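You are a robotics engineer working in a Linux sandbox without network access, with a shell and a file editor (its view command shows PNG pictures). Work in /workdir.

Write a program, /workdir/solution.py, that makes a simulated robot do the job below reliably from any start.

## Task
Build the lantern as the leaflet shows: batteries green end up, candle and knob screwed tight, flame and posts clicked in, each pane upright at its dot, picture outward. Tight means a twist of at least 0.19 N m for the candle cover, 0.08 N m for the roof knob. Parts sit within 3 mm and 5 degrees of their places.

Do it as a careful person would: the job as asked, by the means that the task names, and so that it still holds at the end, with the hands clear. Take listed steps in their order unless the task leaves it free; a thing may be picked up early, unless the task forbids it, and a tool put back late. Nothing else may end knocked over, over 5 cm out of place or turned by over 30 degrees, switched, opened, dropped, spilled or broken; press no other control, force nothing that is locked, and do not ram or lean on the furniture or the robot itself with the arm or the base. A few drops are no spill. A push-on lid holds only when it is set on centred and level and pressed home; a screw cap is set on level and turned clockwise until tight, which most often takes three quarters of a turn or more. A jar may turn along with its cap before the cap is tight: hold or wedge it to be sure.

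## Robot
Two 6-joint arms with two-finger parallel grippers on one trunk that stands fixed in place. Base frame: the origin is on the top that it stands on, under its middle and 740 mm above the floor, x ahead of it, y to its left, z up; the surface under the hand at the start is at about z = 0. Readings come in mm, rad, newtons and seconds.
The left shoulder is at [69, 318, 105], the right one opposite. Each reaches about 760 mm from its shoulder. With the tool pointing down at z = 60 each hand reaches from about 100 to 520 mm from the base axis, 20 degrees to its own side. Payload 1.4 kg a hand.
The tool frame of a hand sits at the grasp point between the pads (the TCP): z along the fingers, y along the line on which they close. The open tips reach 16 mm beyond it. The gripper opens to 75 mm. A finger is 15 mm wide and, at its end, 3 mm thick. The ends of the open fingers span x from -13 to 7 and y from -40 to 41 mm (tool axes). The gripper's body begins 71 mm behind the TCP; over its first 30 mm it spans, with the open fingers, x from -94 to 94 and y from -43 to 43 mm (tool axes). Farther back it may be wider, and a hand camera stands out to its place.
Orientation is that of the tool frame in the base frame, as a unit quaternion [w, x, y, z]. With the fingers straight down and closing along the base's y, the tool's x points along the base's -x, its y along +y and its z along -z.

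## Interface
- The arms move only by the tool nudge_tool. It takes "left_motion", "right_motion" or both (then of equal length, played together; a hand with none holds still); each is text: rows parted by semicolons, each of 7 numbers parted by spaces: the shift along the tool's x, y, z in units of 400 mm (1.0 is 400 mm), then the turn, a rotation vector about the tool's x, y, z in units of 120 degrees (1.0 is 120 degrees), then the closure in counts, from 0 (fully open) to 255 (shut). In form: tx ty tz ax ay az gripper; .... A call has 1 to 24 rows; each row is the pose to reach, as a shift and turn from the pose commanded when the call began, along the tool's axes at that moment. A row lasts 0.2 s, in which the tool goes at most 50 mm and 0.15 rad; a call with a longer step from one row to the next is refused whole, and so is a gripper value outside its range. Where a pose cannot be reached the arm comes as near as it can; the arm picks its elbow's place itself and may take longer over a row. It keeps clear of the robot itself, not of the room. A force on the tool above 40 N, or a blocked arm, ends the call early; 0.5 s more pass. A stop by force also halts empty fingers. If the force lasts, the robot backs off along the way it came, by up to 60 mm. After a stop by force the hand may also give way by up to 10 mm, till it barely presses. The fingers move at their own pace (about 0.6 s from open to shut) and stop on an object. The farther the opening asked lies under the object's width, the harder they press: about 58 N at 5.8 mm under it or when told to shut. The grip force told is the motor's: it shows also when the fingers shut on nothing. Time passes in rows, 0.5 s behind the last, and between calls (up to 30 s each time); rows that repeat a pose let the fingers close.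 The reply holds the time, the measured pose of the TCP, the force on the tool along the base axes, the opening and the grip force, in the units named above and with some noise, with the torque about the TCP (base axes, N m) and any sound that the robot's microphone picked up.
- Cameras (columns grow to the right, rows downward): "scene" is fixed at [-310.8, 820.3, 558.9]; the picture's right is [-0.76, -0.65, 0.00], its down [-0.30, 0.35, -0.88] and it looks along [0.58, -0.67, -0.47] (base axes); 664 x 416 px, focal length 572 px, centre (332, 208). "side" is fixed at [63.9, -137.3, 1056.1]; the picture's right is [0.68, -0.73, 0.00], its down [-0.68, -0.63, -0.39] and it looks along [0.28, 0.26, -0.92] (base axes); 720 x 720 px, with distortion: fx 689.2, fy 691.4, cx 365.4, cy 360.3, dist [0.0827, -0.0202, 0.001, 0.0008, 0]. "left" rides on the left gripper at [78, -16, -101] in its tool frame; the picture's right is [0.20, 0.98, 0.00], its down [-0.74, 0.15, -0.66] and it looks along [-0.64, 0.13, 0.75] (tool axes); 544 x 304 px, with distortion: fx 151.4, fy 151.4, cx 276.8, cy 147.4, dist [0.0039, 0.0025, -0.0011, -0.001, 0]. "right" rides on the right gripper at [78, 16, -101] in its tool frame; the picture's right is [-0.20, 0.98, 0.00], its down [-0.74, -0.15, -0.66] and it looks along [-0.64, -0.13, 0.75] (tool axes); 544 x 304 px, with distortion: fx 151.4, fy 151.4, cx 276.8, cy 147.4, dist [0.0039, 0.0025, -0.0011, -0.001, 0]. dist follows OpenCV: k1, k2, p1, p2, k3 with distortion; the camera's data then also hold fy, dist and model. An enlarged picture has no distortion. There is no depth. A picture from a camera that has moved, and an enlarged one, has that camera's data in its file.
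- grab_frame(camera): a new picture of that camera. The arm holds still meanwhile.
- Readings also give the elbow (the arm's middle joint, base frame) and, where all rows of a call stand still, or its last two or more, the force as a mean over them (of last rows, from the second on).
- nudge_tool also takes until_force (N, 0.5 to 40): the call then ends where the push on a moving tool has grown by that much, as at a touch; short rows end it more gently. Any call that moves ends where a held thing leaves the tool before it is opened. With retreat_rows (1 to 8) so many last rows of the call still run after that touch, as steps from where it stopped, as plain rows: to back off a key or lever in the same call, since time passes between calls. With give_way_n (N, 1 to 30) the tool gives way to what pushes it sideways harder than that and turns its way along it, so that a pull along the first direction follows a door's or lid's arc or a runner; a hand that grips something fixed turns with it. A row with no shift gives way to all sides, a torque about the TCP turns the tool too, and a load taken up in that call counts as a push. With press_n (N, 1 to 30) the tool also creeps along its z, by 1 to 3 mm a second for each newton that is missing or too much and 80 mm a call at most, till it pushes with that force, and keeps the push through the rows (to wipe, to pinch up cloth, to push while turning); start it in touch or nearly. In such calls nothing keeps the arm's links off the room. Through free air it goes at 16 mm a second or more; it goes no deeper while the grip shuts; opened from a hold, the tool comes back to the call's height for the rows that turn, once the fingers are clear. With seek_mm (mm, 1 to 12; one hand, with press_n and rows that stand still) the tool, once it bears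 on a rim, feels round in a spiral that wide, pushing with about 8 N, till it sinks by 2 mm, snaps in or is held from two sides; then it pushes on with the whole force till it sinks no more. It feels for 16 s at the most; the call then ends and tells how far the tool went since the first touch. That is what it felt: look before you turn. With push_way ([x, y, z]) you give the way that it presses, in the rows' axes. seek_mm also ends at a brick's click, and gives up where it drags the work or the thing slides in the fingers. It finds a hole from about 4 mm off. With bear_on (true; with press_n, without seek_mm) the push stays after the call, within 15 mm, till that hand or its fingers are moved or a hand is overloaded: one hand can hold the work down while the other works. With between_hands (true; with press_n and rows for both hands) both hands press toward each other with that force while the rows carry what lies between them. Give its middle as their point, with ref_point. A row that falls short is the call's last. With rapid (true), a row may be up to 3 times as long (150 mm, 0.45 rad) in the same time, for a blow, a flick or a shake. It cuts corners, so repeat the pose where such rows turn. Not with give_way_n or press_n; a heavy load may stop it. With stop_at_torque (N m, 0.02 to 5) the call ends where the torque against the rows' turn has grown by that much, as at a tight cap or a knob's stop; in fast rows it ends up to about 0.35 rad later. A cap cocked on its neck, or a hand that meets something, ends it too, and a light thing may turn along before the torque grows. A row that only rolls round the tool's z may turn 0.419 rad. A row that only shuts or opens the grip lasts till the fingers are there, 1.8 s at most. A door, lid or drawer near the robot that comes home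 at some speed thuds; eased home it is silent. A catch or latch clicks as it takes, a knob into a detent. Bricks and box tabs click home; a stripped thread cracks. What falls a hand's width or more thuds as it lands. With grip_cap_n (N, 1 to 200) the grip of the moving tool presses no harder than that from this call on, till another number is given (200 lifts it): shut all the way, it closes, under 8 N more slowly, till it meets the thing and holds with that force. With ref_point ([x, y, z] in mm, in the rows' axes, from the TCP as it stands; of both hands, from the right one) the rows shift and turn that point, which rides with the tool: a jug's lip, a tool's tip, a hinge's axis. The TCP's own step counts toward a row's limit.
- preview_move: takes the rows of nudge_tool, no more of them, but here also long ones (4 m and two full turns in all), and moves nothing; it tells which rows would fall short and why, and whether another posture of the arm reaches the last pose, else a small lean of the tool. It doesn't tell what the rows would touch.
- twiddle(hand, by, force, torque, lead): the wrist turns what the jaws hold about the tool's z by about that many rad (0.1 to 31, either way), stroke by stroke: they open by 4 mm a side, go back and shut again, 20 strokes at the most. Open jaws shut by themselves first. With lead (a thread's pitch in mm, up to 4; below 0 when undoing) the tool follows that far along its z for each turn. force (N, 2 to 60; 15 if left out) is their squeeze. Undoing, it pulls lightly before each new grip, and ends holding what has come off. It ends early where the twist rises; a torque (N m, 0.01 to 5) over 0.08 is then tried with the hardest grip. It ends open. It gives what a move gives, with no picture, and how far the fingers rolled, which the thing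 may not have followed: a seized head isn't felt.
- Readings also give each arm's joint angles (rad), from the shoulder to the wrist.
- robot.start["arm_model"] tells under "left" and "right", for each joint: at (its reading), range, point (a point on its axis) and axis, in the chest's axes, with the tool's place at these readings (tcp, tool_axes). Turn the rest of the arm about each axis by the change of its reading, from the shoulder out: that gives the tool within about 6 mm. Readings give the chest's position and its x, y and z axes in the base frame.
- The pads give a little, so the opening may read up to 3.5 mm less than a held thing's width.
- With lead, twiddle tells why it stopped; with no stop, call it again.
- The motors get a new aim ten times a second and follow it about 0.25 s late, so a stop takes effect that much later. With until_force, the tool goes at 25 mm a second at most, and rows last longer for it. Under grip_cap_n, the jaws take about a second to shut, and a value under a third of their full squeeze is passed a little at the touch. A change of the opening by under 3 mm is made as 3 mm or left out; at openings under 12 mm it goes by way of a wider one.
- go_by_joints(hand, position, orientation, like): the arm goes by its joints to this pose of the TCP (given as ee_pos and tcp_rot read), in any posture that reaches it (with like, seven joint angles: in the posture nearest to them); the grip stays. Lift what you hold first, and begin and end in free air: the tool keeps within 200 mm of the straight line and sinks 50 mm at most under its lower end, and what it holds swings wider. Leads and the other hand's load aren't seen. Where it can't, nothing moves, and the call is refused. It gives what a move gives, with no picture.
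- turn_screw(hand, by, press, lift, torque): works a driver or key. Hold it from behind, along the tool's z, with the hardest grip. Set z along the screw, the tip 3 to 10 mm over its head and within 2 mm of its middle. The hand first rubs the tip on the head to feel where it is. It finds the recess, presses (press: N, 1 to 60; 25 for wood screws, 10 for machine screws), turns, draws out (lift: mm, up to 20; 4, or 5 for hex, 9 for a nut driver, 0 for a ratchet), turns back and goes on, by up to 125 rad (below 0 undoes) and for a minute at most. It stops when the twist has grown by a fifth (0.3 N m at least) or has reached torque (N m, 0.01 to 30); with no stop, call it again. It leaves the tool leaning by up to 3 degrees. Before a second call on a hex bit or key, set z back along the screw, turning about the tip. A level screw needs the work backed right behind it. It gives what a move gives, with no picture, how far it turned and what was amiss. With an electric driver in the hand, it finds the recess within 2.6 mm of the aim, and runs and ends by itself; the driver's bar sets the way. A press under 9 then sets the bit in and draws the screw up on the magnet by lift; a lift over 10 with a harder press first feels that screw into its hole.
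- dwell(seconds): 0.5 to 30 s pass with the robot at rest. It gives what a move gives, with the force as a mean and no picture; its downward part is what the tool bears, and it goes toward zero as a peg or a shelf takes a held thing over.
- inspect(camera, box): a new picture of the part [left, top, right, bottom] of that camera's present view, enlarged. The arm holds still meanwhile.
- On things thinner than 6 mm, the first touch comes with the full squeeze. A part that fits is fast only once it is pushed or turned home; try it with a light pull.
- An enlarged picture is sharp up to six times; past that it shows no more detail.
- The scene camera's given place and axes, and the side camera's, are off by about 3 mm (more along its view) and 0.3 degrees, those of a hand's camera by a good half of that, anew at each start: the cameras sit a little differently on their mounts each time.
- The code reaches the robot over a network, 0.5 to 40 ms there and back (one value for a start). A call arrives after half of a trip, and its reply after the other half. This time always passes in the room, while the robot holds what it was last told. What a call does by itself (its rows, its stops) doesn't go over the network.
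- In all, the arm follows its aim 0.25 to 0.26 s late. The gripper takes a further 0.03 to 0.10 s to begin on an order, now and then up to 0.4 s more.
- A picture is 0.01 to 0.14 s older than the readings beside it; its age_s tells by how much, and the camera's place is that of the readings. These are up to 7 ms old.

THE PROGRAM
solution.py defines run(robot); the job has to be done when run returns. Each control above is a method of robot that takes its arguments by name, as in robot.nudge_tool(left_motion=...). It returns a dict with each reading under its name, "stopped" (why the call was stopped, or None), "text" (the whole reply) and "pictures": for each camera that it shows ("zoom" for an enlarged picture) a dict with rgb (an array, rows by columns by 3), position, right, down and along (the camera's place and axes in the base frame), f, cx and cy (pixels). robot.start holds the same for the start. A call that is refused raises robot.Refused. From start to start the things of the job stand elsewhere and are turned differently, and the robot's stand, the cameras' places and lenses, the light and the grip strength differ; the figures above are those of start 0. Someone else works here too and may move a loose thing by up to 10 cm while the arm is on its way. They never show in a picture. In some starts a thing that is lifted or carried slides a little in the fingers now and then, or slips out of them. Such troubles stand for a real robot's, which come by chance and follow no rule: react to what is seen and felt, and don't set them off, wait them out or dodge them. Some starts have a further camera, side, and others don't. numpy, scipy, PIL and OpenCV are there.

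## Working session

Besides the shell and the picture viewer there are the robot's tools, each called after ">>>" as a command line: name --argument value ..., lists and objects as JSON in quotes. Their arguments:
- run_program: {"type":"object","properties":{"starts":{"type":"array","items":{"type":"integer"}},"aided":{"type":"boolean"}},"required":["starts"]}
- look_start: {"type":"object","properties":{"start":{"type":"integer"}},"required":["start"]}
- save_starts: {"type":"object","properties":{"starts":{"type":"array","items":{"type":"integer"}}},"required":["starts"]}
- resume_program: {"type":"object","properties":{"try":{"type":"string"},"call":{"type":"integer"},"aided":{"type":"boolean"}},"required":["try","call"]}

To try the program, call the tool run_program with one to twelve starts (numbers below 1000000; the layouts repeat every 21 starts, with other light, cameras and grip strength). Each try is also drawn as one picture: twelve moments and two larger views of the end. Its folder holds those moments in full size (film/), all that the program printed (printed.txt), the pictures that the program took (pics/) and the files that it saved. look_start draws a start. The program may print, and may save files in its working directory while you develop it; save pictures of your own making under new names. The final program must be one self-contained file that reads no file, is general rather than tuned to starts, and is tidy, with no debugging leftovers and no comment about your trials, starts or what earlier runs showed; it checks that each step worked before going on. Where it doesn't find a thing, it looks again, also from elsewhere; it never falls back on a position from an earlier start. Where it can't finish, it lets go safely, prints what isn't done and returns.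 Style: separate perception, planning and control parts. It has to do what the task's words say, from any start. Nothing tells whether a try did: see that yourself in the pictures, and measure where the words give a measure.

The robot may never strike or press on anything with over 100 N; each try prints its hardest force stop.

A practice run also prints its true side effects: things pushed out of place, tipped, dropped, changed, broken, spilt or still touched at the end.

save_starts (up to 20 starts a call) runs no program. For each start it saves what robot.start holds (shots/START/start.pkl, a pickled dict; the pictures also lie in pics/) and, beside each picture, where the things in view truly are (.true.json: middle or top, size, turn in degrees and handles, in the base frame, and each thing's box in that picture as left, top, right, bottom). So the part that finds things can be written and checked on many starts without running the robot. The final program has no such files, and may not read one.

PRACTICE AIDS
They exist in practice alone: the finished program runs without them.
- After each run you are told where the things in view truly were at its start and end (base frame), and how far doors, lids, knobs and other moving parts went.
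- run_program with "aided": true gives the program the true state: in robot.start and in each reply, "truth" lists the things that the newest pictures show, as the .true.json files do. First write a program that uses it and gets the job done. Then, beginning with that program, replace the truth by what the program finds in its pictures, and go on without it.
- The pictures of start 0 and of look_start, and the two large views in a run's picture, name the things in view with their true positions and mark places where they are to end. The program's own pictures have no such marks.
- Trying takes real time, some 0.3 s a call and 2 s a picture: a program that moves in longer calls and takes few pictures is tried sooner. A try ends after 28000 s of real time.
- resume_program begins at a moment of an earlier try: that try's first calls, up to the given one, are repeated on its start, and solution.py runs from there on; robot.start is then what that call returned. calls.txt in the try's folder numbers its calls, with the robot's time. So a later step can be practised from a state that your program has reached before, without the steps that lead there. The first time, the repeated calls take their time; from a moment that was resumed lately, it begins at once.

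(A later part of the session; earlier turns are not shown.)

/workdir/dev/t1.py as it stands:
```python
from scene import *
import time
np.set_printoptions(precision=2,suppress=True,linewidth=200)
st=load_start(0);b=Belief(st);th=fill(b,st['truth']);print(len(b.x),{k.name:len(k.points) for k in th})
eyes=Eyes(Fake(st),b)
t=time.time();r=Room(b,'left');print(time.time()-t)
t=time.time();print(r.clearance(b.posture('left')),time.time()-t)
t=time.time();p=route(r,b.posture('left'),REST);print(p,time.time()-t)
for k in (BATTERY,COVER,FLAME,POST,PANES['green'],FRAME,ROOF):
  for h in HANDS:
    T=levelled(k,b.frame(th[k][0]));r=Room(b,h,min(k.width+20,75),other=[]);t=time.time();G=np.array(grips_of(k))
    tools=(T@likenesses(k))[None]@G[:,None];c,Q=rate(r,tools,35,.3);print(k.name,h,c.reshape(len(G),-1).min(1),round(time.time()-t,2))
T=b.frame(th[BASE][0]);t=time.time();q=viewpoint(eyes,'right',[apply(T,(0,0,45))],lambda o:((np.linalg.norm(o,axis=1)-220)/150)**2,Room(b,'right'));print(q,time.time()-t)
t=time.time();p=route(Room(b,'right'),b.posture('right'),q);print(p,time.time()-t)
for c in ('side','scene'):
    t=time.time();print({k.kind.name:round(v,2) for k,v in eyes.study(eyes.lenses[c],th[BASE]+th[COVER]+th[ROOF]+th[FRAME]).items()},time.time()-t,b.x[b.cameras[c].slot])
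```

```bash
cd /workdir && cat src/m_job.py src/c_parts.py
```

```text
# ============================================================================
# The job
# ============================================================================

def leaflet_steps(base):
    """The seats in the order of the leaflet's steps. A seat is made up once the earlier ones are filled."""
    for name, x in (("middle", 0), ("second", -1), ("third", 1)):
        yield Seat(BATTERY, base, shift(x * CELL_PITCH, 0, CELL_FLOOR), (14,), 0.6, [base], name=f"{name} battery")
    cover = Seat(COVER, base, shift(0, 0, BASE_TOP), (51, 14), 1.0, [base], twist=0.38, pitch=3.0)
    yield cover
    yield Seat(FLAME, cover.occupant, shift(0, 0, 55), (7,), 0.5, [cover.occupant, base], clicks=True)
    marks = [base]
    for k, (x, y) in enumerate(CORNERS):
        post = Seat(POST, base, shift(x * POST_PITCH, y * POST_PITCH, BASE_TOP), (12,), 0.9, [base], clicks=True, name=f"post {k + 1}")
        yield post
        marks.append(post.occupant)
    for k, colour in enumerate(SIDES):
        yield Seat(PANES[colour], base, turn_z(k * math.pi / 2) @ shift(0, -POST_PITCH, BASE_TOP), (110,), 1.5, marks)
    frame = Seat(FRAME, base, shift(0, 0, POST_TOP), (7,), 1.1, marks)
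    yield frame
    roof = Seat(ROOF, frame.occupant, shift(0, 0, 1.5), (6.5,), 1.4, [frame.occupant] + marks)
    yield roof
    yield Seat(KNOB, roof.occupant, shift(0, 0, 62.2), (7.5,), 0.6, [roof.occupant], twist=0.2, pitch=0.95)


class Job:
    """Works through the leaflet, one checked step after the other."""

    def __init__(self, robot):
        self.belief = Belief(robot.start)
        self.eyes, self.arms = Eyes(robot, self.belief), Arms(robot, self.belief)
        self.worker, self.scout = Worker(self.belief, self.eyes, self.arms), Scout(self.belief, self.eyes, self.arms)
        self.base, self.area, self.doing = None, None, "finding the parts"

    def build(self):
        self.prepare()
        for seat in leaflet_steps(self.base):
            self.doing = seat.name
            self.complete(seat)

    def prepare(self):
        self.scout.survey()
        finder = self.scout.finder
        self.base = finder.loose(BASE)[0]
        spots = np.array([self.belief.frame(t)[:3, 3] * (1, 1, 0) for t in self.belief.things if t.kind is not BAR])
        self.area = Solid(np.vstack([spots - 9 * UP, spots + 9 * UP]))
        trace("found", [(t.kind.name, self.belief.frame(t)[:3, 3].round().tolist(), round(finder.merit(t), 1)) for t in finder.loose()])

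    def in_hand(self):
        return self.belief.held("left") or self.belief.held("right")

    def complete(self, seat):
        """Keeps at one step until its part sits right."""
        troubles, self.belief.wariness = [], 0.0
        for _ in range(24):
            try:
                if troubles and not troubles[-1].mended:
                    self.mend(troubles[-1], seat)
                if self.worker.filled(seat):
                    trace("DONE", self.doing, self.worker.offset(seat.occupant, seat))
                    seat.occupant.fixed = True
                    return self.belief.put(seat.occupant, seat.place(self.belief), spreads(0.25, 0.25, 0.004, 0.004), seat.parent)
                self.advance(seat)
            except (Trouble, self.arms.robot.Refused) as trouble:
                trace("TROUBLE", self.doing, repr(trouble))
                troubles.append(trouble if isinstance(trouble, Trouble) else Trouble(trouble))
                if len(troubles) > 11:
                    raise
                print(f"Another go at the {seat.name}: {trouble}.")
        raise Trouble(f"the {seat.name} does not come to sit right")

    def supply(self, kind):
        """The parts of a kind that are still to be built in."""
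        things = [t for t in self.belief.things if t.kind is kind and root_of(t) is not self.base]
        if not things:
            raise Trouble(f"no {kind.name} is left")
        if all(root_of(t).lost for t in things):
            raise Lost(root_of(things[0]))
        return [t for t in things if not root_of(t).lost]

    def resting_place(self, thing):
        """Where a held part can be left as it hangs: cost and the tool's pose there."""
        return plan_rest(self.belief, thing, pose(self.belief.frame(thing)[:3, :3]), [], self.area)

    def options(self, seat):
        """The moves that lead toward filling an empty seat: cost, skill and its arguments."""
        belief, worker, kind, held = self.belief, self.worker, seat.kind, self.in_hand()
        if held:
            thing, cost, options = held, np.inf, [(turn_costs(belief, held, seat).min() + RISKY, worker.insert, (held, seat))]
            if kind is not FLAME and np.isfinite(seat_costs(belief, held.parent, held, seat, worker.grip[None])[0]):
                effort, tool = plan_rest(belief, held, shift(), [worker.grip], self.area)
                options.append((effort, worker.straighten, (held, tool)))
            if kind is not POST and kind not in PANES.values():
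                effort, tool = self.resting_place(held)
                options.append((effort + 4, worker.set_down, (held, tool)))
        else:
            (cost, hand, grip), thing = min(((plan_transfer(belief, t, seat), t) for t in self.supply(kind)), key=lambda plan: plan[0][0])
            cost += crowding(belief, self.base)
            options = [(cost, worker.pick, (thing, hand, grip))]
        parts = belief.family(self.base)
        handles = [t for t in parts if t.kind is POST] or [t for t in parts if t.kind is COVER]
        if cost > 2.5 and handles and kind not in (FRAME, ROOF, KNOB):
            effort, goal = plan_lantern(belief, self.base, thing, seat, self.area)
            options.append((effort, worker.slide, (self.base, handles, goal)))
        if cost > 4 and thing.parent is None and kind not in PANES.values():
            effort, *stopover = plan_stopover(belief, thing, seat, self.area)
            options.append((effort + 2, worker.shift_over, (thing, *stopover)))
        options = [option for option in options if np.isfinite(option[0])]
        if not options:
            raise Stranded(thing)
        return options

    def advance(self, seat):
        """Makes the next move toward filling a seat."""
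        worker, held = self.worker, self.in_hand()
        if held and not np.isfinite(turn_costs(self.belief, held, seat)).any():
            worker.find_in_hand(held)
        if held and seat.moves[-2:] != [worker.insert] * 2 and np.isfinite(turn_costs(self.belief, held, seat)).any():
            seat.moves.append(worker.insert)
            return worker.insert(held, seat)
        if seat.occupant:
            thing, seat.fast = seat.occupant, False
            cost, hand, grip = plan_regrip(self.belief, thing, seat)
            trace("again", seat.name, cost, worker.offset(thing, seat))
            if not np.isfinite(cost):
                raise Trouble(f"no grip on the {seat.name}")
            if worker.entered(seat):
                return worker.refit(thing, seat, hand, grip)
            worker.pick(thing, hand, grip)
            seat.occupant = None
            return None
        options = sorted(self.options(seat), key=lambda option: option[0] + 3 * seat.moves.count(option[1]))
        trace("plan", seat.name, [(o[1].__name__, round(float(o[0]), 1)) for o in options], *[(o[2][1], round(180 - tilt_of(o[2][2]) / DEG)) for o in options[:1] if o[1] in (worker.pick, worker.shift_over)])
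        _, skill, arguments = options[0]
        seat.moves.append(skill)
        return skill(*arguments)

    def mend(self, trouble, seat):
        """Gets the hands clear after a trouble, and finds again what was lost in it."""
        belief, worker, thing = self.belief, self.worker, getattr(trouble, "thing", None)
        if isinstance(trouble, Dropped) and thing.parent in HANDS:
            aside, height = worker.offset(thing, seat)
            if aside < 5 and height < seat.mouths[0] + 22:
                worker.leave_in(thing, seat, 0)
            elif thing.kind in PANES.values():
                rack, slot = thing.home
                belief.put(thing, belief.frame(rack) @ slot, spreads(2, 2, 0.05, 0.02), rack)
            else:
                self.give_up(thing, seat)
        for hand in HANDS:
            worker.withdraw(hand)
        if thing and root_of(thing).parent in HANDS:
            worker.find_in_hand(thing)
        elif thing:
            self.scout.recover(root_of(thing))
            if thing.parent is not None and not self.scout.behold(thing) and not self.has_sunk(thing, seat):
                self.give_up(thing, seat)
                self.scout.recover(thing)
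        trouble.mended = True

    def has_sunk(self, thing, seat):
        """Looks whether a part that was believed to stand high in its seat is at the bottom of it."""
        if thing is not seat.occupant or self.worker.offset(thing, seat)[1] < 3:
            return False
        self.worker.leave_in(thing, seat, 0)
        return self.scout.behold(thing)

    def give_up(self, thing, seat):
        """Takes in that a thing has fallen somewhere."""
        self.belief.put(thing, flattened(self.belief.frame(thing)), spreads(30, 0.2, 0.01, 1))
        thing.lost = True
        if seat.occupant is thing:
            seat.occupant, seat.fast = None, False

    def unload(self, hand):
        """Lays what a hand holds on a free spot of the table."""
        thing = self.belief.held(hand)
        if thing:
            cost, tool = self.resting_place(thing)
            if np.isfinite(cost):
                self.worker.set_down(thing, tool)

    def leave(self):
        """Puts down whatever is held and takes both hands clear."""
        for hand in HANDS:
            for move in (self.worker.withdraw, self.unload, lambda h: self.arms.go(h, REST)):
                with contextlib.suppress(Trouble, self.arms.robot.Refused):
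                    move(hand)


def run(robot):
    job = Job(robot)
    try:
        job.build()
    except (Trouble, robot.Refused, ValueError, LookupError) as trouble:
        print(f"Not done: {job.doing} and the steps after it ({trouble}).")
    else:
        print("The lantern is built.")
    job.leave()


# ============================================================================
# Models: the kit
# ============================================================================

BASE_TOP, HOLDER_TOP, CELL_FLOOR, POST_TOP = 24.0, 38.0, 24.0, 134.0
POST_PITCH, CELL_PITCH, DOT_REACH = 48.0, 16.6, 61.0
SIDES = {"green": (0, -1), "blue": (1, 0), "pink": (0, 1), "yellow": (-1, 0)}
CORNERS = ((1, -1), (1, 1), (-1, 1), (-1, -1))


def base_shape():
    s = Shape().body(square(68.5, 0), square(68.5, BASE_TOP - 1.5)).body(ring(25.6, 20), ring(25.6, HOLDER_TOP - 1.2))
    s.oblong((69.75, 69.75), [(-9, 0.3), (0, 0.3), (0, 23.9), (-9, 23.9)], ["brown"] * 3, count=(14, 14), inset=9)
    for colour, (x, y) in SIDES.items():
        s.lathe([(9, 24.3), (5, 24.3), (0, 24.3)], ["brown", colour], (x * DOT_REACH, y * DOT_REACH), 14)
    for x, y in CORNERS:
        s.oblong((5, 5), [(3, BASE_TOP), (1, BASE_TOP), (0.5, BASE_TOP - 1), (0.5, 10)], ["brown", "brown", "hollow"],
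                 (x * POST_PITCH, y * POST_PITCH), (3, 3), 0.5)
    s.lathe([(30, BASE_TOP), (25.65, BASE_TOP), (25.65, HOLDER_TOP), (20, HOLDER_TOP)], ["brown", "black", "black"],
            count=36, flanks=[1])
    for x in (-1, 0, 1):
        s.lathe([(9, HOLDER_TOP), (7.45, HOLDER_TOP), (7.45, 25)], ["black", "hollow"], (x * CELL_PITCH, 0), 12)
    return s


def battery_shape(r=7.0, re=6.9, z0=0.3, zg=36.2, z1=49.5):
    s = Shape().body(ring(6.7, 0.5), ring(6.7, 49.3))
    return s.lathe([(0, z0), (re, z0), (r, 2), (r, zg), (r, 48), (re, z1), (0, z1)],
                   ["black", "black", "black", "lime", "lime", "lime"], count=18, skip=(2, 4), flanks=(2, 3))


def cover_shape(r=29.0, z0=0.0, z1=62.0):
    s = Shape().body(ring(28.8, 0.3, count=24), ring(28.8, 61.3, count=24))
    s.lathe([(20, z0), (r, z0), (r, z1), (20, z1)], ["wax", "wax", "wax top"], count=40, flanks=[1])
    return s.lathe([(9, z1), (3.0, z1 - 0.7), (3.0, 55)], ["wax top", "wax"], count=12)


def flame_shape(rp=2.7, z0=0.0, r0=1.9, rs=3.8, zs=6.8, r1=6.2, z1=9.6, r2=6.35, z2=17.5, r3=3.8, z3=25.9, r4=0.3, z4=34.0):
    s = Shape().body(ring(3.6, 7.3), ring(6, 10), ring(6.1, 17.8), ring(0.2, 33)).body(ring(2.5, 0.3), ring(2.5, 7))
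    profile = [(0, z0), (r0, z0), (rp, 1.2), (rp, zs), (rs, zs), (r1, z1), (r2, z2), (r3, z3), (r4, z4)]
    return s.lathe(profile, ["wax"] * 3 + ["orange"] * 5, count=14, flanks=(2, 4, 5, 6, 7))


def post_shape(h=8.0, top=110.0, peg=12.0, hp=5.0, rt=3.5, zt=115.0, rc=2.3, zc=116.9):
    s = Shape().body(square(7.8, 0.2), square(7.8, top - 0.3)).body(square(hp - 0.3, -peg + 0.5), square(hp - 0.3, 0))
    s.body(ring(3, top - 1, count=8), ring(3, zt, count=8))
    s.uprights((h, h), (0, top), "brown", count=16).uprights((hp, hp), (-peg + 1.5, 0), "brown", count=4)
    for x, y in CORNERS:
        s.oblong((2, 2), [(-1, top - 5), (0, top - 5), (0, top), (-1, top)], ["brown"] * 3, ((h - 2) * x, (h - 2) * y), (2, 2), skip=(1,))
    s.oblong((h, h), [(-2, 0), (0, 0), (0, 5)], ["brown"] * 2, count=(2, 2), inset=-2.5)
    s.oblong((hp - 0.6, hp - 0.6), [(-2, -peg), (0, -peg), (0.6, -peg + 1.5)], ["brown"] * 2, count=(3, 3))
    return s.lathe([(rt, top), (rt, zt), (rc, zc), (0, zc)], ["brown"] * 3, count=10, flanks=(0, 1))


def sheet_shape(material, w=43.1, t=1.45, top=109.0):
    s = Shape().body(box_corners((0.3 - w, w - 0.3), (0.15 - t, t - 0.15), (0.2, top - 0.2)))
    s.oblong((w, t), [(-1, 0), (0, 0), (0, top), (-1, top)], [material] * 3, count=(20, 1))
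    return s.uprights((w, t), (0, top), material, count=20)


def frame_shape(h=60.75, z0=0.0, z1=7.9, o=35.15, r=3.85, c=0.5):
    s = Shape()
    for k in range(4):
        s.body(apply(turn_z(k * math.pi / 2), box_corners((-60, 60), (36, 60), (1.2, 6.8))))
    s.oblong((h, h), [(-9, z0), (0, z0), (0, z1), (-9, z1)], ["brown"] * 3, count=(14, 14), inset=4)
    s.oblong((o, o), [(9, z1), (0, z1 - c), (0, z0 + c), (9, z0)], ["brown"] * 3, count=(10, 10), inset=2)
    for x, y in CORNERS:
        s.lathe([(9, z1), (r, z1 - c), (r, z0 + c), (9, z0)], ["brown", "hollow", "brown"], (x * POST_PITCH, y * POST_PITCH), 10)
    return s


def roof_shape(h=65.7, z0=6.5, z1=10.4, ha=19.0, za=41.5, hb=16.65, hb2=16.65, zb=60.0, r=2.4, zs=69.7, hp=34.0):
    s = Shape().body(square(h - 0.5, z0 + 0.3), square(h - 0.5, z1 - 0.3), square(ha - 0.5, za - 0.5))
    s.body(box_corners((0.7 - hb, hb - 0.7), (0.7 - hb2, hb2 - 0.7), (za - 3, zb + 0.5))).body(square(hp - 0.5, 0.3), square(hp - 0.5, z0))
    s.body(ring(2.6, zb - 1, count=8), ring(2.6, zs - 0.5, count=8))
    s.oblong((h, h), [(-9, z0), (0, z0), (0, z1), (ha - h, za)], ["slate"] * 3, count=(14, 14), inset=3)
    s.oblong((hb, hb2), [(0, za), (0, zb), (-5, zb)], ["slate"] * 2, count=(5, 5), inset=2)
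    s.uprights((hb - 0.4, hb2 - 0.4), (za, zb - 1), "slate", count=4)
    s.oblong((hp, hp), [(-9, 0), (0, 0), (0, z0)], ["slate"] * 2, count=(8, 8), inset=2)
    for x, y in CORNERS:
        s.line(vec(h * x, h * y, z1), vec(ha * x, ha * y, za), [(x * (za - z1), 0, h - ha), (0, y * (za - z1), h - ha)], ("slate",) * 2, 10)
    return s.lathe([(9, zb), (r, zb), (r, zs - 0.4), (0, zs - 0.4)], ["slate", "brass", "brass"], count=12, flanks=[1])


def knob_shape(r=11.4, z0=0.0, z1=12.4, r2=9.1, z2=18.2, r3=5.8, z3=22.7, z4=22.9):
    s = Shape().body(ring(r - 0.5, 0.4), ring(r - 0.5, z1), ring(r2 - 0.5, z2), ring(r3 - 0.5, z3 - 0.4))
    profile = [(0, z0), (r, z0), (r, z1), (r2, z2), (r3, z3), (0.1, z4)]
    return s.lathe(profile, ["brass"] * 2 + ["red"] * 3, count=20, flanks=(1, 2, 3, 4))


def board_shape(hx, hy, top):
    s = Shape().body(box_corners((0.5 - hx, hx - 0.5), (0.5 - hy, hy - 0.5), (0, top - 0.5)))
    return s.oblong((hx, hy), [(-5, 0), (0, 0), (0, top), (-5, top)], ["wood"] * 3, count=(int(hx / 5) + 1, int(hy / 5) + 1), inset=3)


def stand_shape(hx=35.0, hy=76.0, z0=4.0, near=38.0, far=58.0):
    s = board_shape(hx, hy, z0)
    for side in (-1, 1):
        middle, half = (0, side * (near + far) / 2), (hx, (far - near) / 2)
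        s.body(box_corners((0.5 - hx, hx - 0.5), (side * near, side * far), (0, 17.5))).uprights(half, (z0, 18), "wood", middle, 3)
    return s


BASE = Kind("base", base_shape())
BATTERY = Kind("battery", battery_shape(), 0, 14.0, [((0, 0, 44), 8)], (-30, -15, 0, 12, 22, 32, 42), [((0, 0, 43), 5.5)])
COVER = Kind("candle cover", cover_shape(), 0, 58.0, [((0, 0, 48), 10)], (-15, 0, 10, 20, 30, 40), [((0, 0, 38), 10)])
FLAME = Kind("flame", flame_shape(), 0, 12.8, [((0, 0, 15), 6.2), ((0, 0, 18.5), 6.2)],
             (-110, -90, -70, -48, -42, -20, 0, 22, 40, 70, 76, 80, 90, 110))
POST = Kind("post", post_shape(), 4, 16.0, [((0, 0, 80), 10), ((0, 0, 98), 10)], low_holds=[((0, 0, 95), 6)])
PANE_HOLDS = [((x, 0, z), 11) for x in (-6, 6) for z in (68, 78, 88)]
PANES = {colour: Kind(name + " pane", sheet_shape(colour), 1, 3.0, PANE_HOLDS, (10, 16, 22, 28, 34, 41, 48))
         for colour, name in (("green", "giraffe"), ("blue", "fish"), ("pink", "flower"), ("yellow", "butterfly"))}
FRAME = Kind("top frame", frame_shape(), 4, 26.0, [((x, y, 5), 8) for x in (-8, 8) for y in (-48, 48)],
             low_holds=[((x, y, 4.5), 5.5) for x in (-8, 8) for y in (-48, 48)], low_tilts=(-12, 0, 12, 22))
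ROOF = Kind("roof", roof_shape(), 4, 33.5, [((0, 0, 54), 8)])
KNOB = Kind("knob", knob_shape(), 0, 23.0, [((0, 0, 8.5), 6.5)], (-20, 0, 15, 22, 29, 36), [((0, 0, 7.5), 6.5)])
BAR = Kind("bar", board_shape(105, 22.5, 17), 2)
PANE_RACK = Kind("pane rack", board_shape(116, 60, 14), 2)
POST_RACK = Kind("post rack", board_shape(105, 30, 19), 2)
STAND = Kind("stand", stand_shape(), 2)
LEAFLET = Kind("leaflet", sheet_shape("paper", 210, 1, 298))
```

```bash
cd /workdir && for s in 176 197 218 239; do echo "== $s"; grep -n "flame" runs/065_start$s/log.txt | grep -v "^.*look" | cut -c1-200 | head -30; done
```

```text
== 176
25:     hunch flame 0.65 [432.78 142.5    6.1 ]
26:     hunch flame 0.6 [368.7  176.23   6.1 ]
27:     hunch flame 0.59 [460.52 137.88   6.1 ]
58:     hunch flame 0.51 [368.73 453.8    6.1 ]
59:     hunch flame 0.5 [355.   325.28   6.1 ]
60:     hunch flame 0.48 [366.23 371.3    6.1 ]
76:     hunch flame 0.41 [432.5 360.    8. ]
77:     hunch flame 0.37 [422.5 362.5   8. ]
78:     hunch flame 0.36 [447.5  369.72   6.1 ]
79:     sight flame 0.61 34 [423.89 363.31   8.44]
111:     sight flame 0.51 35 [427.62 366.22   9.59]
112:     hunch flame 0.69 [427.88  80.52   6.1 ]
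113:     hunch flame 0.65 [332.5   65.85   6.1 ]
114:     hunch flame 0.63 [412.78  95.     6.1 ]
139:     hunch flame 0.9 [ 123.77 -323.7     6.1 ]
140:     hunch flame 0.72 [432.78 190.     6.1 ]
141:     hunch flame 0.6 [450.38 178.02   6.1 ]
142:     sight flame 1.0 39 [ 124.75 -322.63    5.49]
162:     sight flame 0.83 48 [ 120.53 -320.84    5.77]
166:     sight flame 0.35 43 [427.   367.52   9.93]
179:     sight flame 0.83 46 [ 118.78 -320.26    5.31]
201:     sight flame 0.07 24 [ 120.48 -321.24    5.77]
218:     sight flame 0.77 50 [ 125.18 -320.42    6.13]
221:     sight flame 0.25 47 [424.25 370.39  10.04]
238:     sight flame 0.95 25 [ 125.59 -319.38    6.09]
243:     found [('top frame', [473.0, -467.0, 18.0], np.float64(3.4)), ('post rack', [533.0, 98.0, -0.0], np.float64(3.3)), ('pane rack', [338.0, 90.0, 0.0], np.float64(3.2)), ('bar', [262.0, -385.0, 
549:     plan flame [('shift_over', 22.8)] ['right' '86']
552:  v0374_129 right f915 flame:1.00 n [14] chi 0.8
554:  v0376_130 right f905 flame:1.00 n [13] chi 0.6
556:  v0378_131 right f824 flame:1.00 n [11] chi 0.1
== 197
23:     hunch flame 0.65 [430.28 135.     6.1 ]
24:     hunch flame 0.58 [363.7  171.23   6.1 ]
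25:     hunch flame 0.54 [451.23 106.2    6.1 ]
56:     hunch flame 0.48 [356.23 373.8    6.1 ]
57:     hunch flame 0.46 [340.52 327.12   6.1 ]
58:     hunch flame 0.45 [358.73 458.8    6.1 ]
75:     hunch flame 0.43 [415. 365.   8.]
76:     hunch flame 0.34 [437.5  372.22   6.1 ]
77:     hunch flame 0.33 [407.12 378.02   6.1 ]
78:     sight flame 0.62 35 [415.35 365.11   8.21]
110:     sight flame 0.45 35 [417.29 362.58   8.34]
112:     hunch flame 0.71 [400.28  95.     6.1 ]
113:     hunch flame 0.68 [417.88  78.02   6.1 ]
114:     hunch flame 0.66 [322.5  106.65   6.1 ]
140:     hunch flame 0.96 [ 123.77 -318.7     6.1 ]
141:     hunch flame 0.7 [427.78 195.     6.1 ]
142:     hunch flame 0.61 [445.38 183.02   6.1 ]
143:     sight flame 1.0 39 [ 123.27 -319.13    5.51]
164:     sight flame 0.9 48 [ 113.71 -319.14    6.98]
168:     sight flame 0.38 43 [415.87 367.95   8.3 ]
181:     sight flame 0.83 46 [ 111.89 -318.65    5.8 ]
204:     sight flame 0.04 30 [ 114.13 -316.3     6.19]
223:     sight flame 0.69 49 [ 125.97 -318.22    6.31]
239:     sight flame 0.65 47 [ 126.49 -316.58    6.28]
241:     sight flame 0.4 44 [419.43 374.83   8.2 ]
244:     found [('top frame', [473.0, -463.0, 18.0], np.float64(3.4)), ('post rack', [532.0, 104.0, -0.0], np.float64(3.3)), ('base', [254.0, -155.0, 0.0], np.float64(3.0)), ('pane rack', [337.0, 94.0
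501:     plan flame [('shift_over', 22.9)] ['right' '86']
504:  v0332_111 right f906 flame:1.00 n [12] chi 0.2
506:  v0334_112 right f896 flame:1.00 n [12] chi 0.0
508:  v0336_113 right f832 flame:1.00 n [10] chi 0.8
== 218
24:     hunch flame 0.64 [432.78 135.     6.1 ]
25:     hunch flame 0.62 [372.22 172.5    6.1 ]
26:     hunch flame 0.61 [463.7  136.27   6.1 ]
55:     hunch flame 0.48 [371.23 446.3    6.1 ]
56:     hunch flame 0.46 [368.73 366.3    6.1 ]
57:     hunch flame 0.45 [238.77 338.7    6.1 ]
75:     hunch flame 0.41 [425. 360.   8.]
76:     hunch flame 0.35 [238.77 451.3    6.1 ]
77:     hunch flame 0.34 [405.   367.22   6.1 ]
78:     sight flame 0.62 35 [425.24 360.2    8.31]
110:     sight flame 0.49 35 [426.45 362.71   8.42]
112:     hunch flame 0.64 [427.88  78.02   6.1 ]
113:     hunch flame 0.64 [336.2   68.77   6.1 ]
114:     hunch flame 0.64 [418.7   56.27   6.1 ]
140:     hunch flame 0.83 [ 116.27 -321.2     6.1 ]
141:     hunch flame 0.67 [433.8  186.23   6.1 ]
142:     hunch flame 0.59 [450.38 175.52   6.1 ]
143:     sight flame 1.0 22 [ 117.42 -319.74    5.41]
165:     sight flame 0.88 48 [ 116.55 -319.42    6.09]
167:     sight flame 0.42 43 [426.49 365.05   8.41]
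180:     sight flame 0.85 46 [ 115.13 -319.59    5.38]
203:     sight flame 0.0 25 [ 117.06 -318.71    5.65]
222:     sight flame 0.76 49 [ 124.83 -321.2     5.73]
224:     sight flame 0.32 47 [419.57 369.65   8.4 ]
238:     sight flame 0.76 49 [ 125.25 -320.85    5.75]
241:     sight flame 0.27 46 [419.24 370.17   8.4 ]
244:     found [('top frame', [472.0, -469.0, 18.0], np.float64(3.4)), ('post rack', [532.0, 98.0, -0.0], np.float64(2.8)), ('base', [254.0, -160.0, -0.0], np.float64(2.7)), ('pane rack', [337.0, 88.0
510:     plan flame [('shift_over', 22.8)] ['right' '86']
513:  v0338_115 right f906 flame:1.00 n [16] chi 0.1
515:  v0340_116 right f877 flame:1.00 n [15] chi 0.1
== 239
24:     hunch flame 0.66 [430.28 137.5    6.1 ]
25:     hunch flame 0.66 [367.22 175.     6.1 ]
26:     hunch flame 0.64 [356.3  138.77   6.1 ]
58:     hunch flame 0.49 [349.15 422.5    6.1 ]
59:     hunch flame 0.46 [358.8   13.77   6.1 ]
60:     hunch flame 0.45 [349.15 465.     6.1 ]
76:     hunch flame 0.4 [412.5 360.    8. ]
77:     hunch flame 0.36 [401.27 353.8    6.1 ]
78:     hunch flame 0.35 [420.  352.5   8. ]
79:     sight flame 0.63 28 [412.15 359.12   8.14]
110:     sight flame 0.56 35 [418.18 362.67   8.48]
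112:     hunch flame 0.72 [417.88  78.02   6.1 ]
113:     hunch flame 0.69 [400.28  95.     6.1 ]
114:     hunch flame 0.68 [322.5  106.65   6.1 ]
141:     hunch flame 0.95 [ 118.77 -318.7     6.1 ]
142:     hunch flame 0.63 [432.5  199.15   6.1 ]
143:     hunch flame 0.61 [442.88 183.02   6.1 ]
144:     sight flame 1.0 34 [ 119.3  -317.85    5.49]
164:     sight flame 0.83 48 [ 114.13 -318.88    6.21]
168:     sight flame 0.37 43 [421.01 368.15   9.06]
183:     sight flame 0.78 46 [ 113.41 -318.58    5.73]
204:     sight flame 0.01 32 [ 112.37 -319.32    6.25]
222:     sight flame 0.78 46 [ 121.67 -318.46    6.37]
227:     sight flame 0.41 47 [418.49 372.25   9.18]
241:     sight flame 0.8 47 [ 124.02 -318.7     6.3 ]
245:     sight flame 0.38 45 [420.55 372.07   9.24]
250:     found [('top frame', [471.0, -465.0, 18.0], np.float64(3.5)), ('post rack', [530.0, 102.0, -0.0], np.float64(3.1)), ('pane rack', [335.0, 92.0, 0.0], np.float64(2.8)), ('base', [252.0, -157.0
378:     plan flame [('shift_over', 64.3)] ['right' '86']
381:  v0227_060 right f905 flame:1.00 n [16] chi 0.7
383:  v0229_061 right f915 flame:1.00 n [13] chi 0.2
```

```bash
cd /workdir && cat /tmp/t1.py; diff dev/src_ctx15/i_plan.py src/i_plan.py; diff dev/src_ctx15/k_skills.py src/k_skills.py
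```

```text
import sys,os;sys.path.insert(0,'/workdir/dev');os.chdir('/tmp/w')
import lib,harness,numpy as np
from lib import *
belief,seat=harness.load('/workdir/runs/065_start176/cp/399.pkl')
f=[t for t in belief.things if t.kind is FLAME][0];print(belief.frame(f).round(2),belief.foot('right')[:3,3], JOINT_LOW,JOINT_HIGH)
T=standing(142,-315,0,14*DEG)@lying(FLAME);f.local=T
ends=gripping_ends(FLAME,T);room=Room(belief,'right',50,other=REST)
print(grasp_costs(belief,'right',f,ends))
Q=postures(room.foot,ends);print(np.column_stack([Q,room.slack(Q),room.clearance(np.nan_to_num(Q)),room.own_gap(np.nan_to_num(Q))]))
print(pick_costs(belief,'right',f,SKEWS)[0])
for yaw in range(0,360,10):
    tools=np.array([standing(142,-315,6.3,yaw*DEG)@grip_pose((0,0,0),6.2,t*DEG) for t in range(-30,31,5)])
    print(yaw,rate(Room(belief,'right',50,ignore=[f],other=REST),tools,16,36).round())
106a107
> DICE = np.random.default_rng(0)
130d130
<     rng = np.random.default_rng(0)
135,136c135,136
<         drawn = [nodes[k] + spread * rng.standard_normal(6) for k in rng.integers(len(nodes), size=50 if spread else 0)]
<         drawn += [q + 0.4 * spread * rng.standard_normal(6) for q in ends for _ in range(12 if spread else 0)]
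---
>         drawn = [nodes[k] + spread * DICE.standard_normal(6) for k in DICE.integers(len(nodes), size=50 if spread else 0)]
>         drawn += [q + 0.4 * spread * DICE.standard_normal(6) for q in ends for _ in range(12 if spread else 0)]
235,236c235,236
< def viewpoint(eyes, hand, points, wish, room, screens=((), ()), ignore=(), margin=30.0):
<     """A posture with a free way to it from which a hand's camera sees the points; wish(offsets of the eye) gives each place's cost.
---
> def way_to_see(eyes, hand, points, wish, room, screens=((), ()), ignore=(), margin=30.0):
>     """A route to a posture from which a hand's camera sees the points, or None; wish(offsets of the eye) gives each place's cost.
263c263
<         elif route(room, now, free[0], 15.0) is None:
---
>         elif (way := route(room, now, free[0], 15.0)) is None:
266c266
<             return free[0]
---
>             return way
313a314,328
> def gripping_ends(kind, T):
>     """The tool's poses that take a thing lying at T by its two ends."""
>     middle, tilts = standing(*apply(T, kind.middle), math.atan2(T[1, 2], T[0, 2])), np.arange(-20, 21, 5) * DEG
>     return np.array([middle @ turn_z(side * DEG) @ grip_pose((0, 0, 0), 6.5, tilt) for side in (-90, 90) for tilt in tilts])
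> 
> 
> def endwise(grips):
>     return np.abs(grips[..., 2, 1]).min() > 0.97
> 
> 
> def span_of(kind, grips):
>     """How wide a kind is between the pads in these grips."""
>     return kind.high[2] - kind.low[2] if endwise(grips) else kind.width
> 
> 
319c334
<     lift, usual, trials = hover_for(thing.kind, belief.frame(thing), tools), open_for(thing.kind), []
---
>     lift, trials = hover_for(thing.kind, belief.frame(thing), tools), []
321c336
<     for opening in (usual, release_for(thing.kind), min(usual + 7, FULL_OPENING)):
---
>     for opening in np.minimum(span_of(thing.kind, inverse(belief.frame(thing)) @ tools) + vec(18, 9, 25), FULL_OPENING):
408c423
<     kind, low = thing.kind, thing.kind in (FLAME, POST)
---
>     kind, T, low = thing.kind, belief.frame(thing), thing.kind in (FLAME, POST)
413c428
<         leans = vec(0, -0.3, 0.3, -0.6, 0.6) if tilt_of(belief.frame(thing)) > 0.7 else vec(0)
---
>         leans = vec(0, -0.3, 0.3, -0.6, 0.6) if tilt_of(T) > 0.7 else vec(0)
428c443
<     tools, plans = (places[:, None] @ np.array(attitudes))[:, :, None] @ grips_for(belief, thing), []
---
>     plans = []
430,433c445,453
<         taking, grips = pick_costs(belief, hand, thing, SKEWS)
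<         cost = costs(hand, tools, taking) + onward[:, None, None] + 2 * np.abs(leans)[:, None]
<         best = np.unravel_index(cost.argmin(), cost.shape)
<         plans.append((cost[best], hand, grips[best[2]], tools[best]))
---
>         offers = [(*pick_costs(belief, hand, thing, SKEWS), [A @ grips_for(belief, thing) for A in attitudes])]
>         if kind is FLAME and lies(kind, T):
>             ends = gripping_ends(kind, T)
>             offers.append((grasp_costs(belief, hand, thing, ends)[0] + 7, inverse(T) @ ends, [gripping_ends(kind, A) for A in attitudes]))
>         for taking, grips, leaving in offers:
>             tools = places[:, None, None] @ np.array(leaving)
>             cost = costs(hand, tools, taking) + onward[:, None, None] + 2 * np.abs(leans)[:, None]
>             best = np.unravel_index(cost.argmin(), cost.shape)
>             plans.append((cost[best], hand, grips[best[2]], tools[best]))
28,29c28,31
<         """Looks at a thing, which has to be about where it is believed to be."""
<         if self.eyes.look(cameras, [thing], self.outline(thing)).get(thing, may_hide) < Eyes.ENOUGH:
---
>         """Looks at a thing, which has to be about where it is believed to be; a pane in the lantern may show by its posts alone."""
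>         posts = [t for t in self.belief.family(root_of(thing)) if t.kind is POST and thing.kind in PANES.values()]
>         shares = self.eyes.look(cameras, [thing] + posts, self.outline(thing))
>         if shares.get(thing, max(shares.values(), default=may_hide)) < Eyes.ENOUGH:
42,44c44,46
<         goal = viewpoint(self.eyes, mate, [point], wish, room, belief.balls(hand), things, 32.0)
<         if goal is not None:
<             self.arms.go(mate, goal)
---
>         way = way_to_see(self.eyes, mate, [point], wish, room, belief.balls(hand), things, 32.0)
>         if way is not None:
>             self.arms.go(mate, way[-1], known=way)
75c77
<         return aside < 2 and abs(height) < 1.5 and tilt_of(self.belief.frame(seat.occupant)) < 3.5 * DEG
---
>         return aside < 2 and -3 < height < 1.5 and tilt_of(self.belief.frame(seat.occupant)) < 3.5 * DEG
131c133
<         self.shut(thing, hand)
---
>         self.shut(thing, hand, grip)
133c135
<     def shut(self, thing, hand):
---
>     def shut(self, thing, hand, grip):
135c137
<         if abs(self.belief.opening[hand] - thing.kind.width + 1.5) > 3.5:
---
>         if abs(self.belief.opening[hand] - span_of(thing.kind, grip) + 1.5) > 3.5:
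162c164
<         self.arms.set_opening(hand, release_for(thing.kind))
---
>         self.arms.set_opening(hand, max(release_for(thing.kind), self.belief.opening[hand] + 8))
193,194c195,198
<         """Looks how a thing has slid in the fingers."""
<         for much in (1.0, 2.0):
---
>         """Looks with both hands' cameras how a thing has slid in the fingers."""
>         hand = thing.parent
>         self.watch(hand, self.outline(thing)[-1], [thing], np.zeros((0, 6)))
>         for much, least in ((0.2, Eyes.GOOD), (1.0, Eyes.ENOUGH), (2.0, Eyes.ENOUGH)):
196c200
<             if self.eyes.look([thing.parent], [thing], self.outline(thing), 25).get(thing, 0) >= Eyes.ENOUGH:
---
>             if self.eyes.look([OTHER[hand], hand], [thing], self.outline(thing), 25).get(thing, 0) >= least:
347c351
<         self.shut(thing, hand)
---
>         self.shut(thing, hand, self.grip)
362c366
<         if abs(grip[2, 1]) > 0.55:
---
>         if abs(grip[2, 1]) > 0.55 and not endwise(grip):
400c404
<         self.shut(thing, hand)
---
>         self.shut(thing, hand, self.grip)
```

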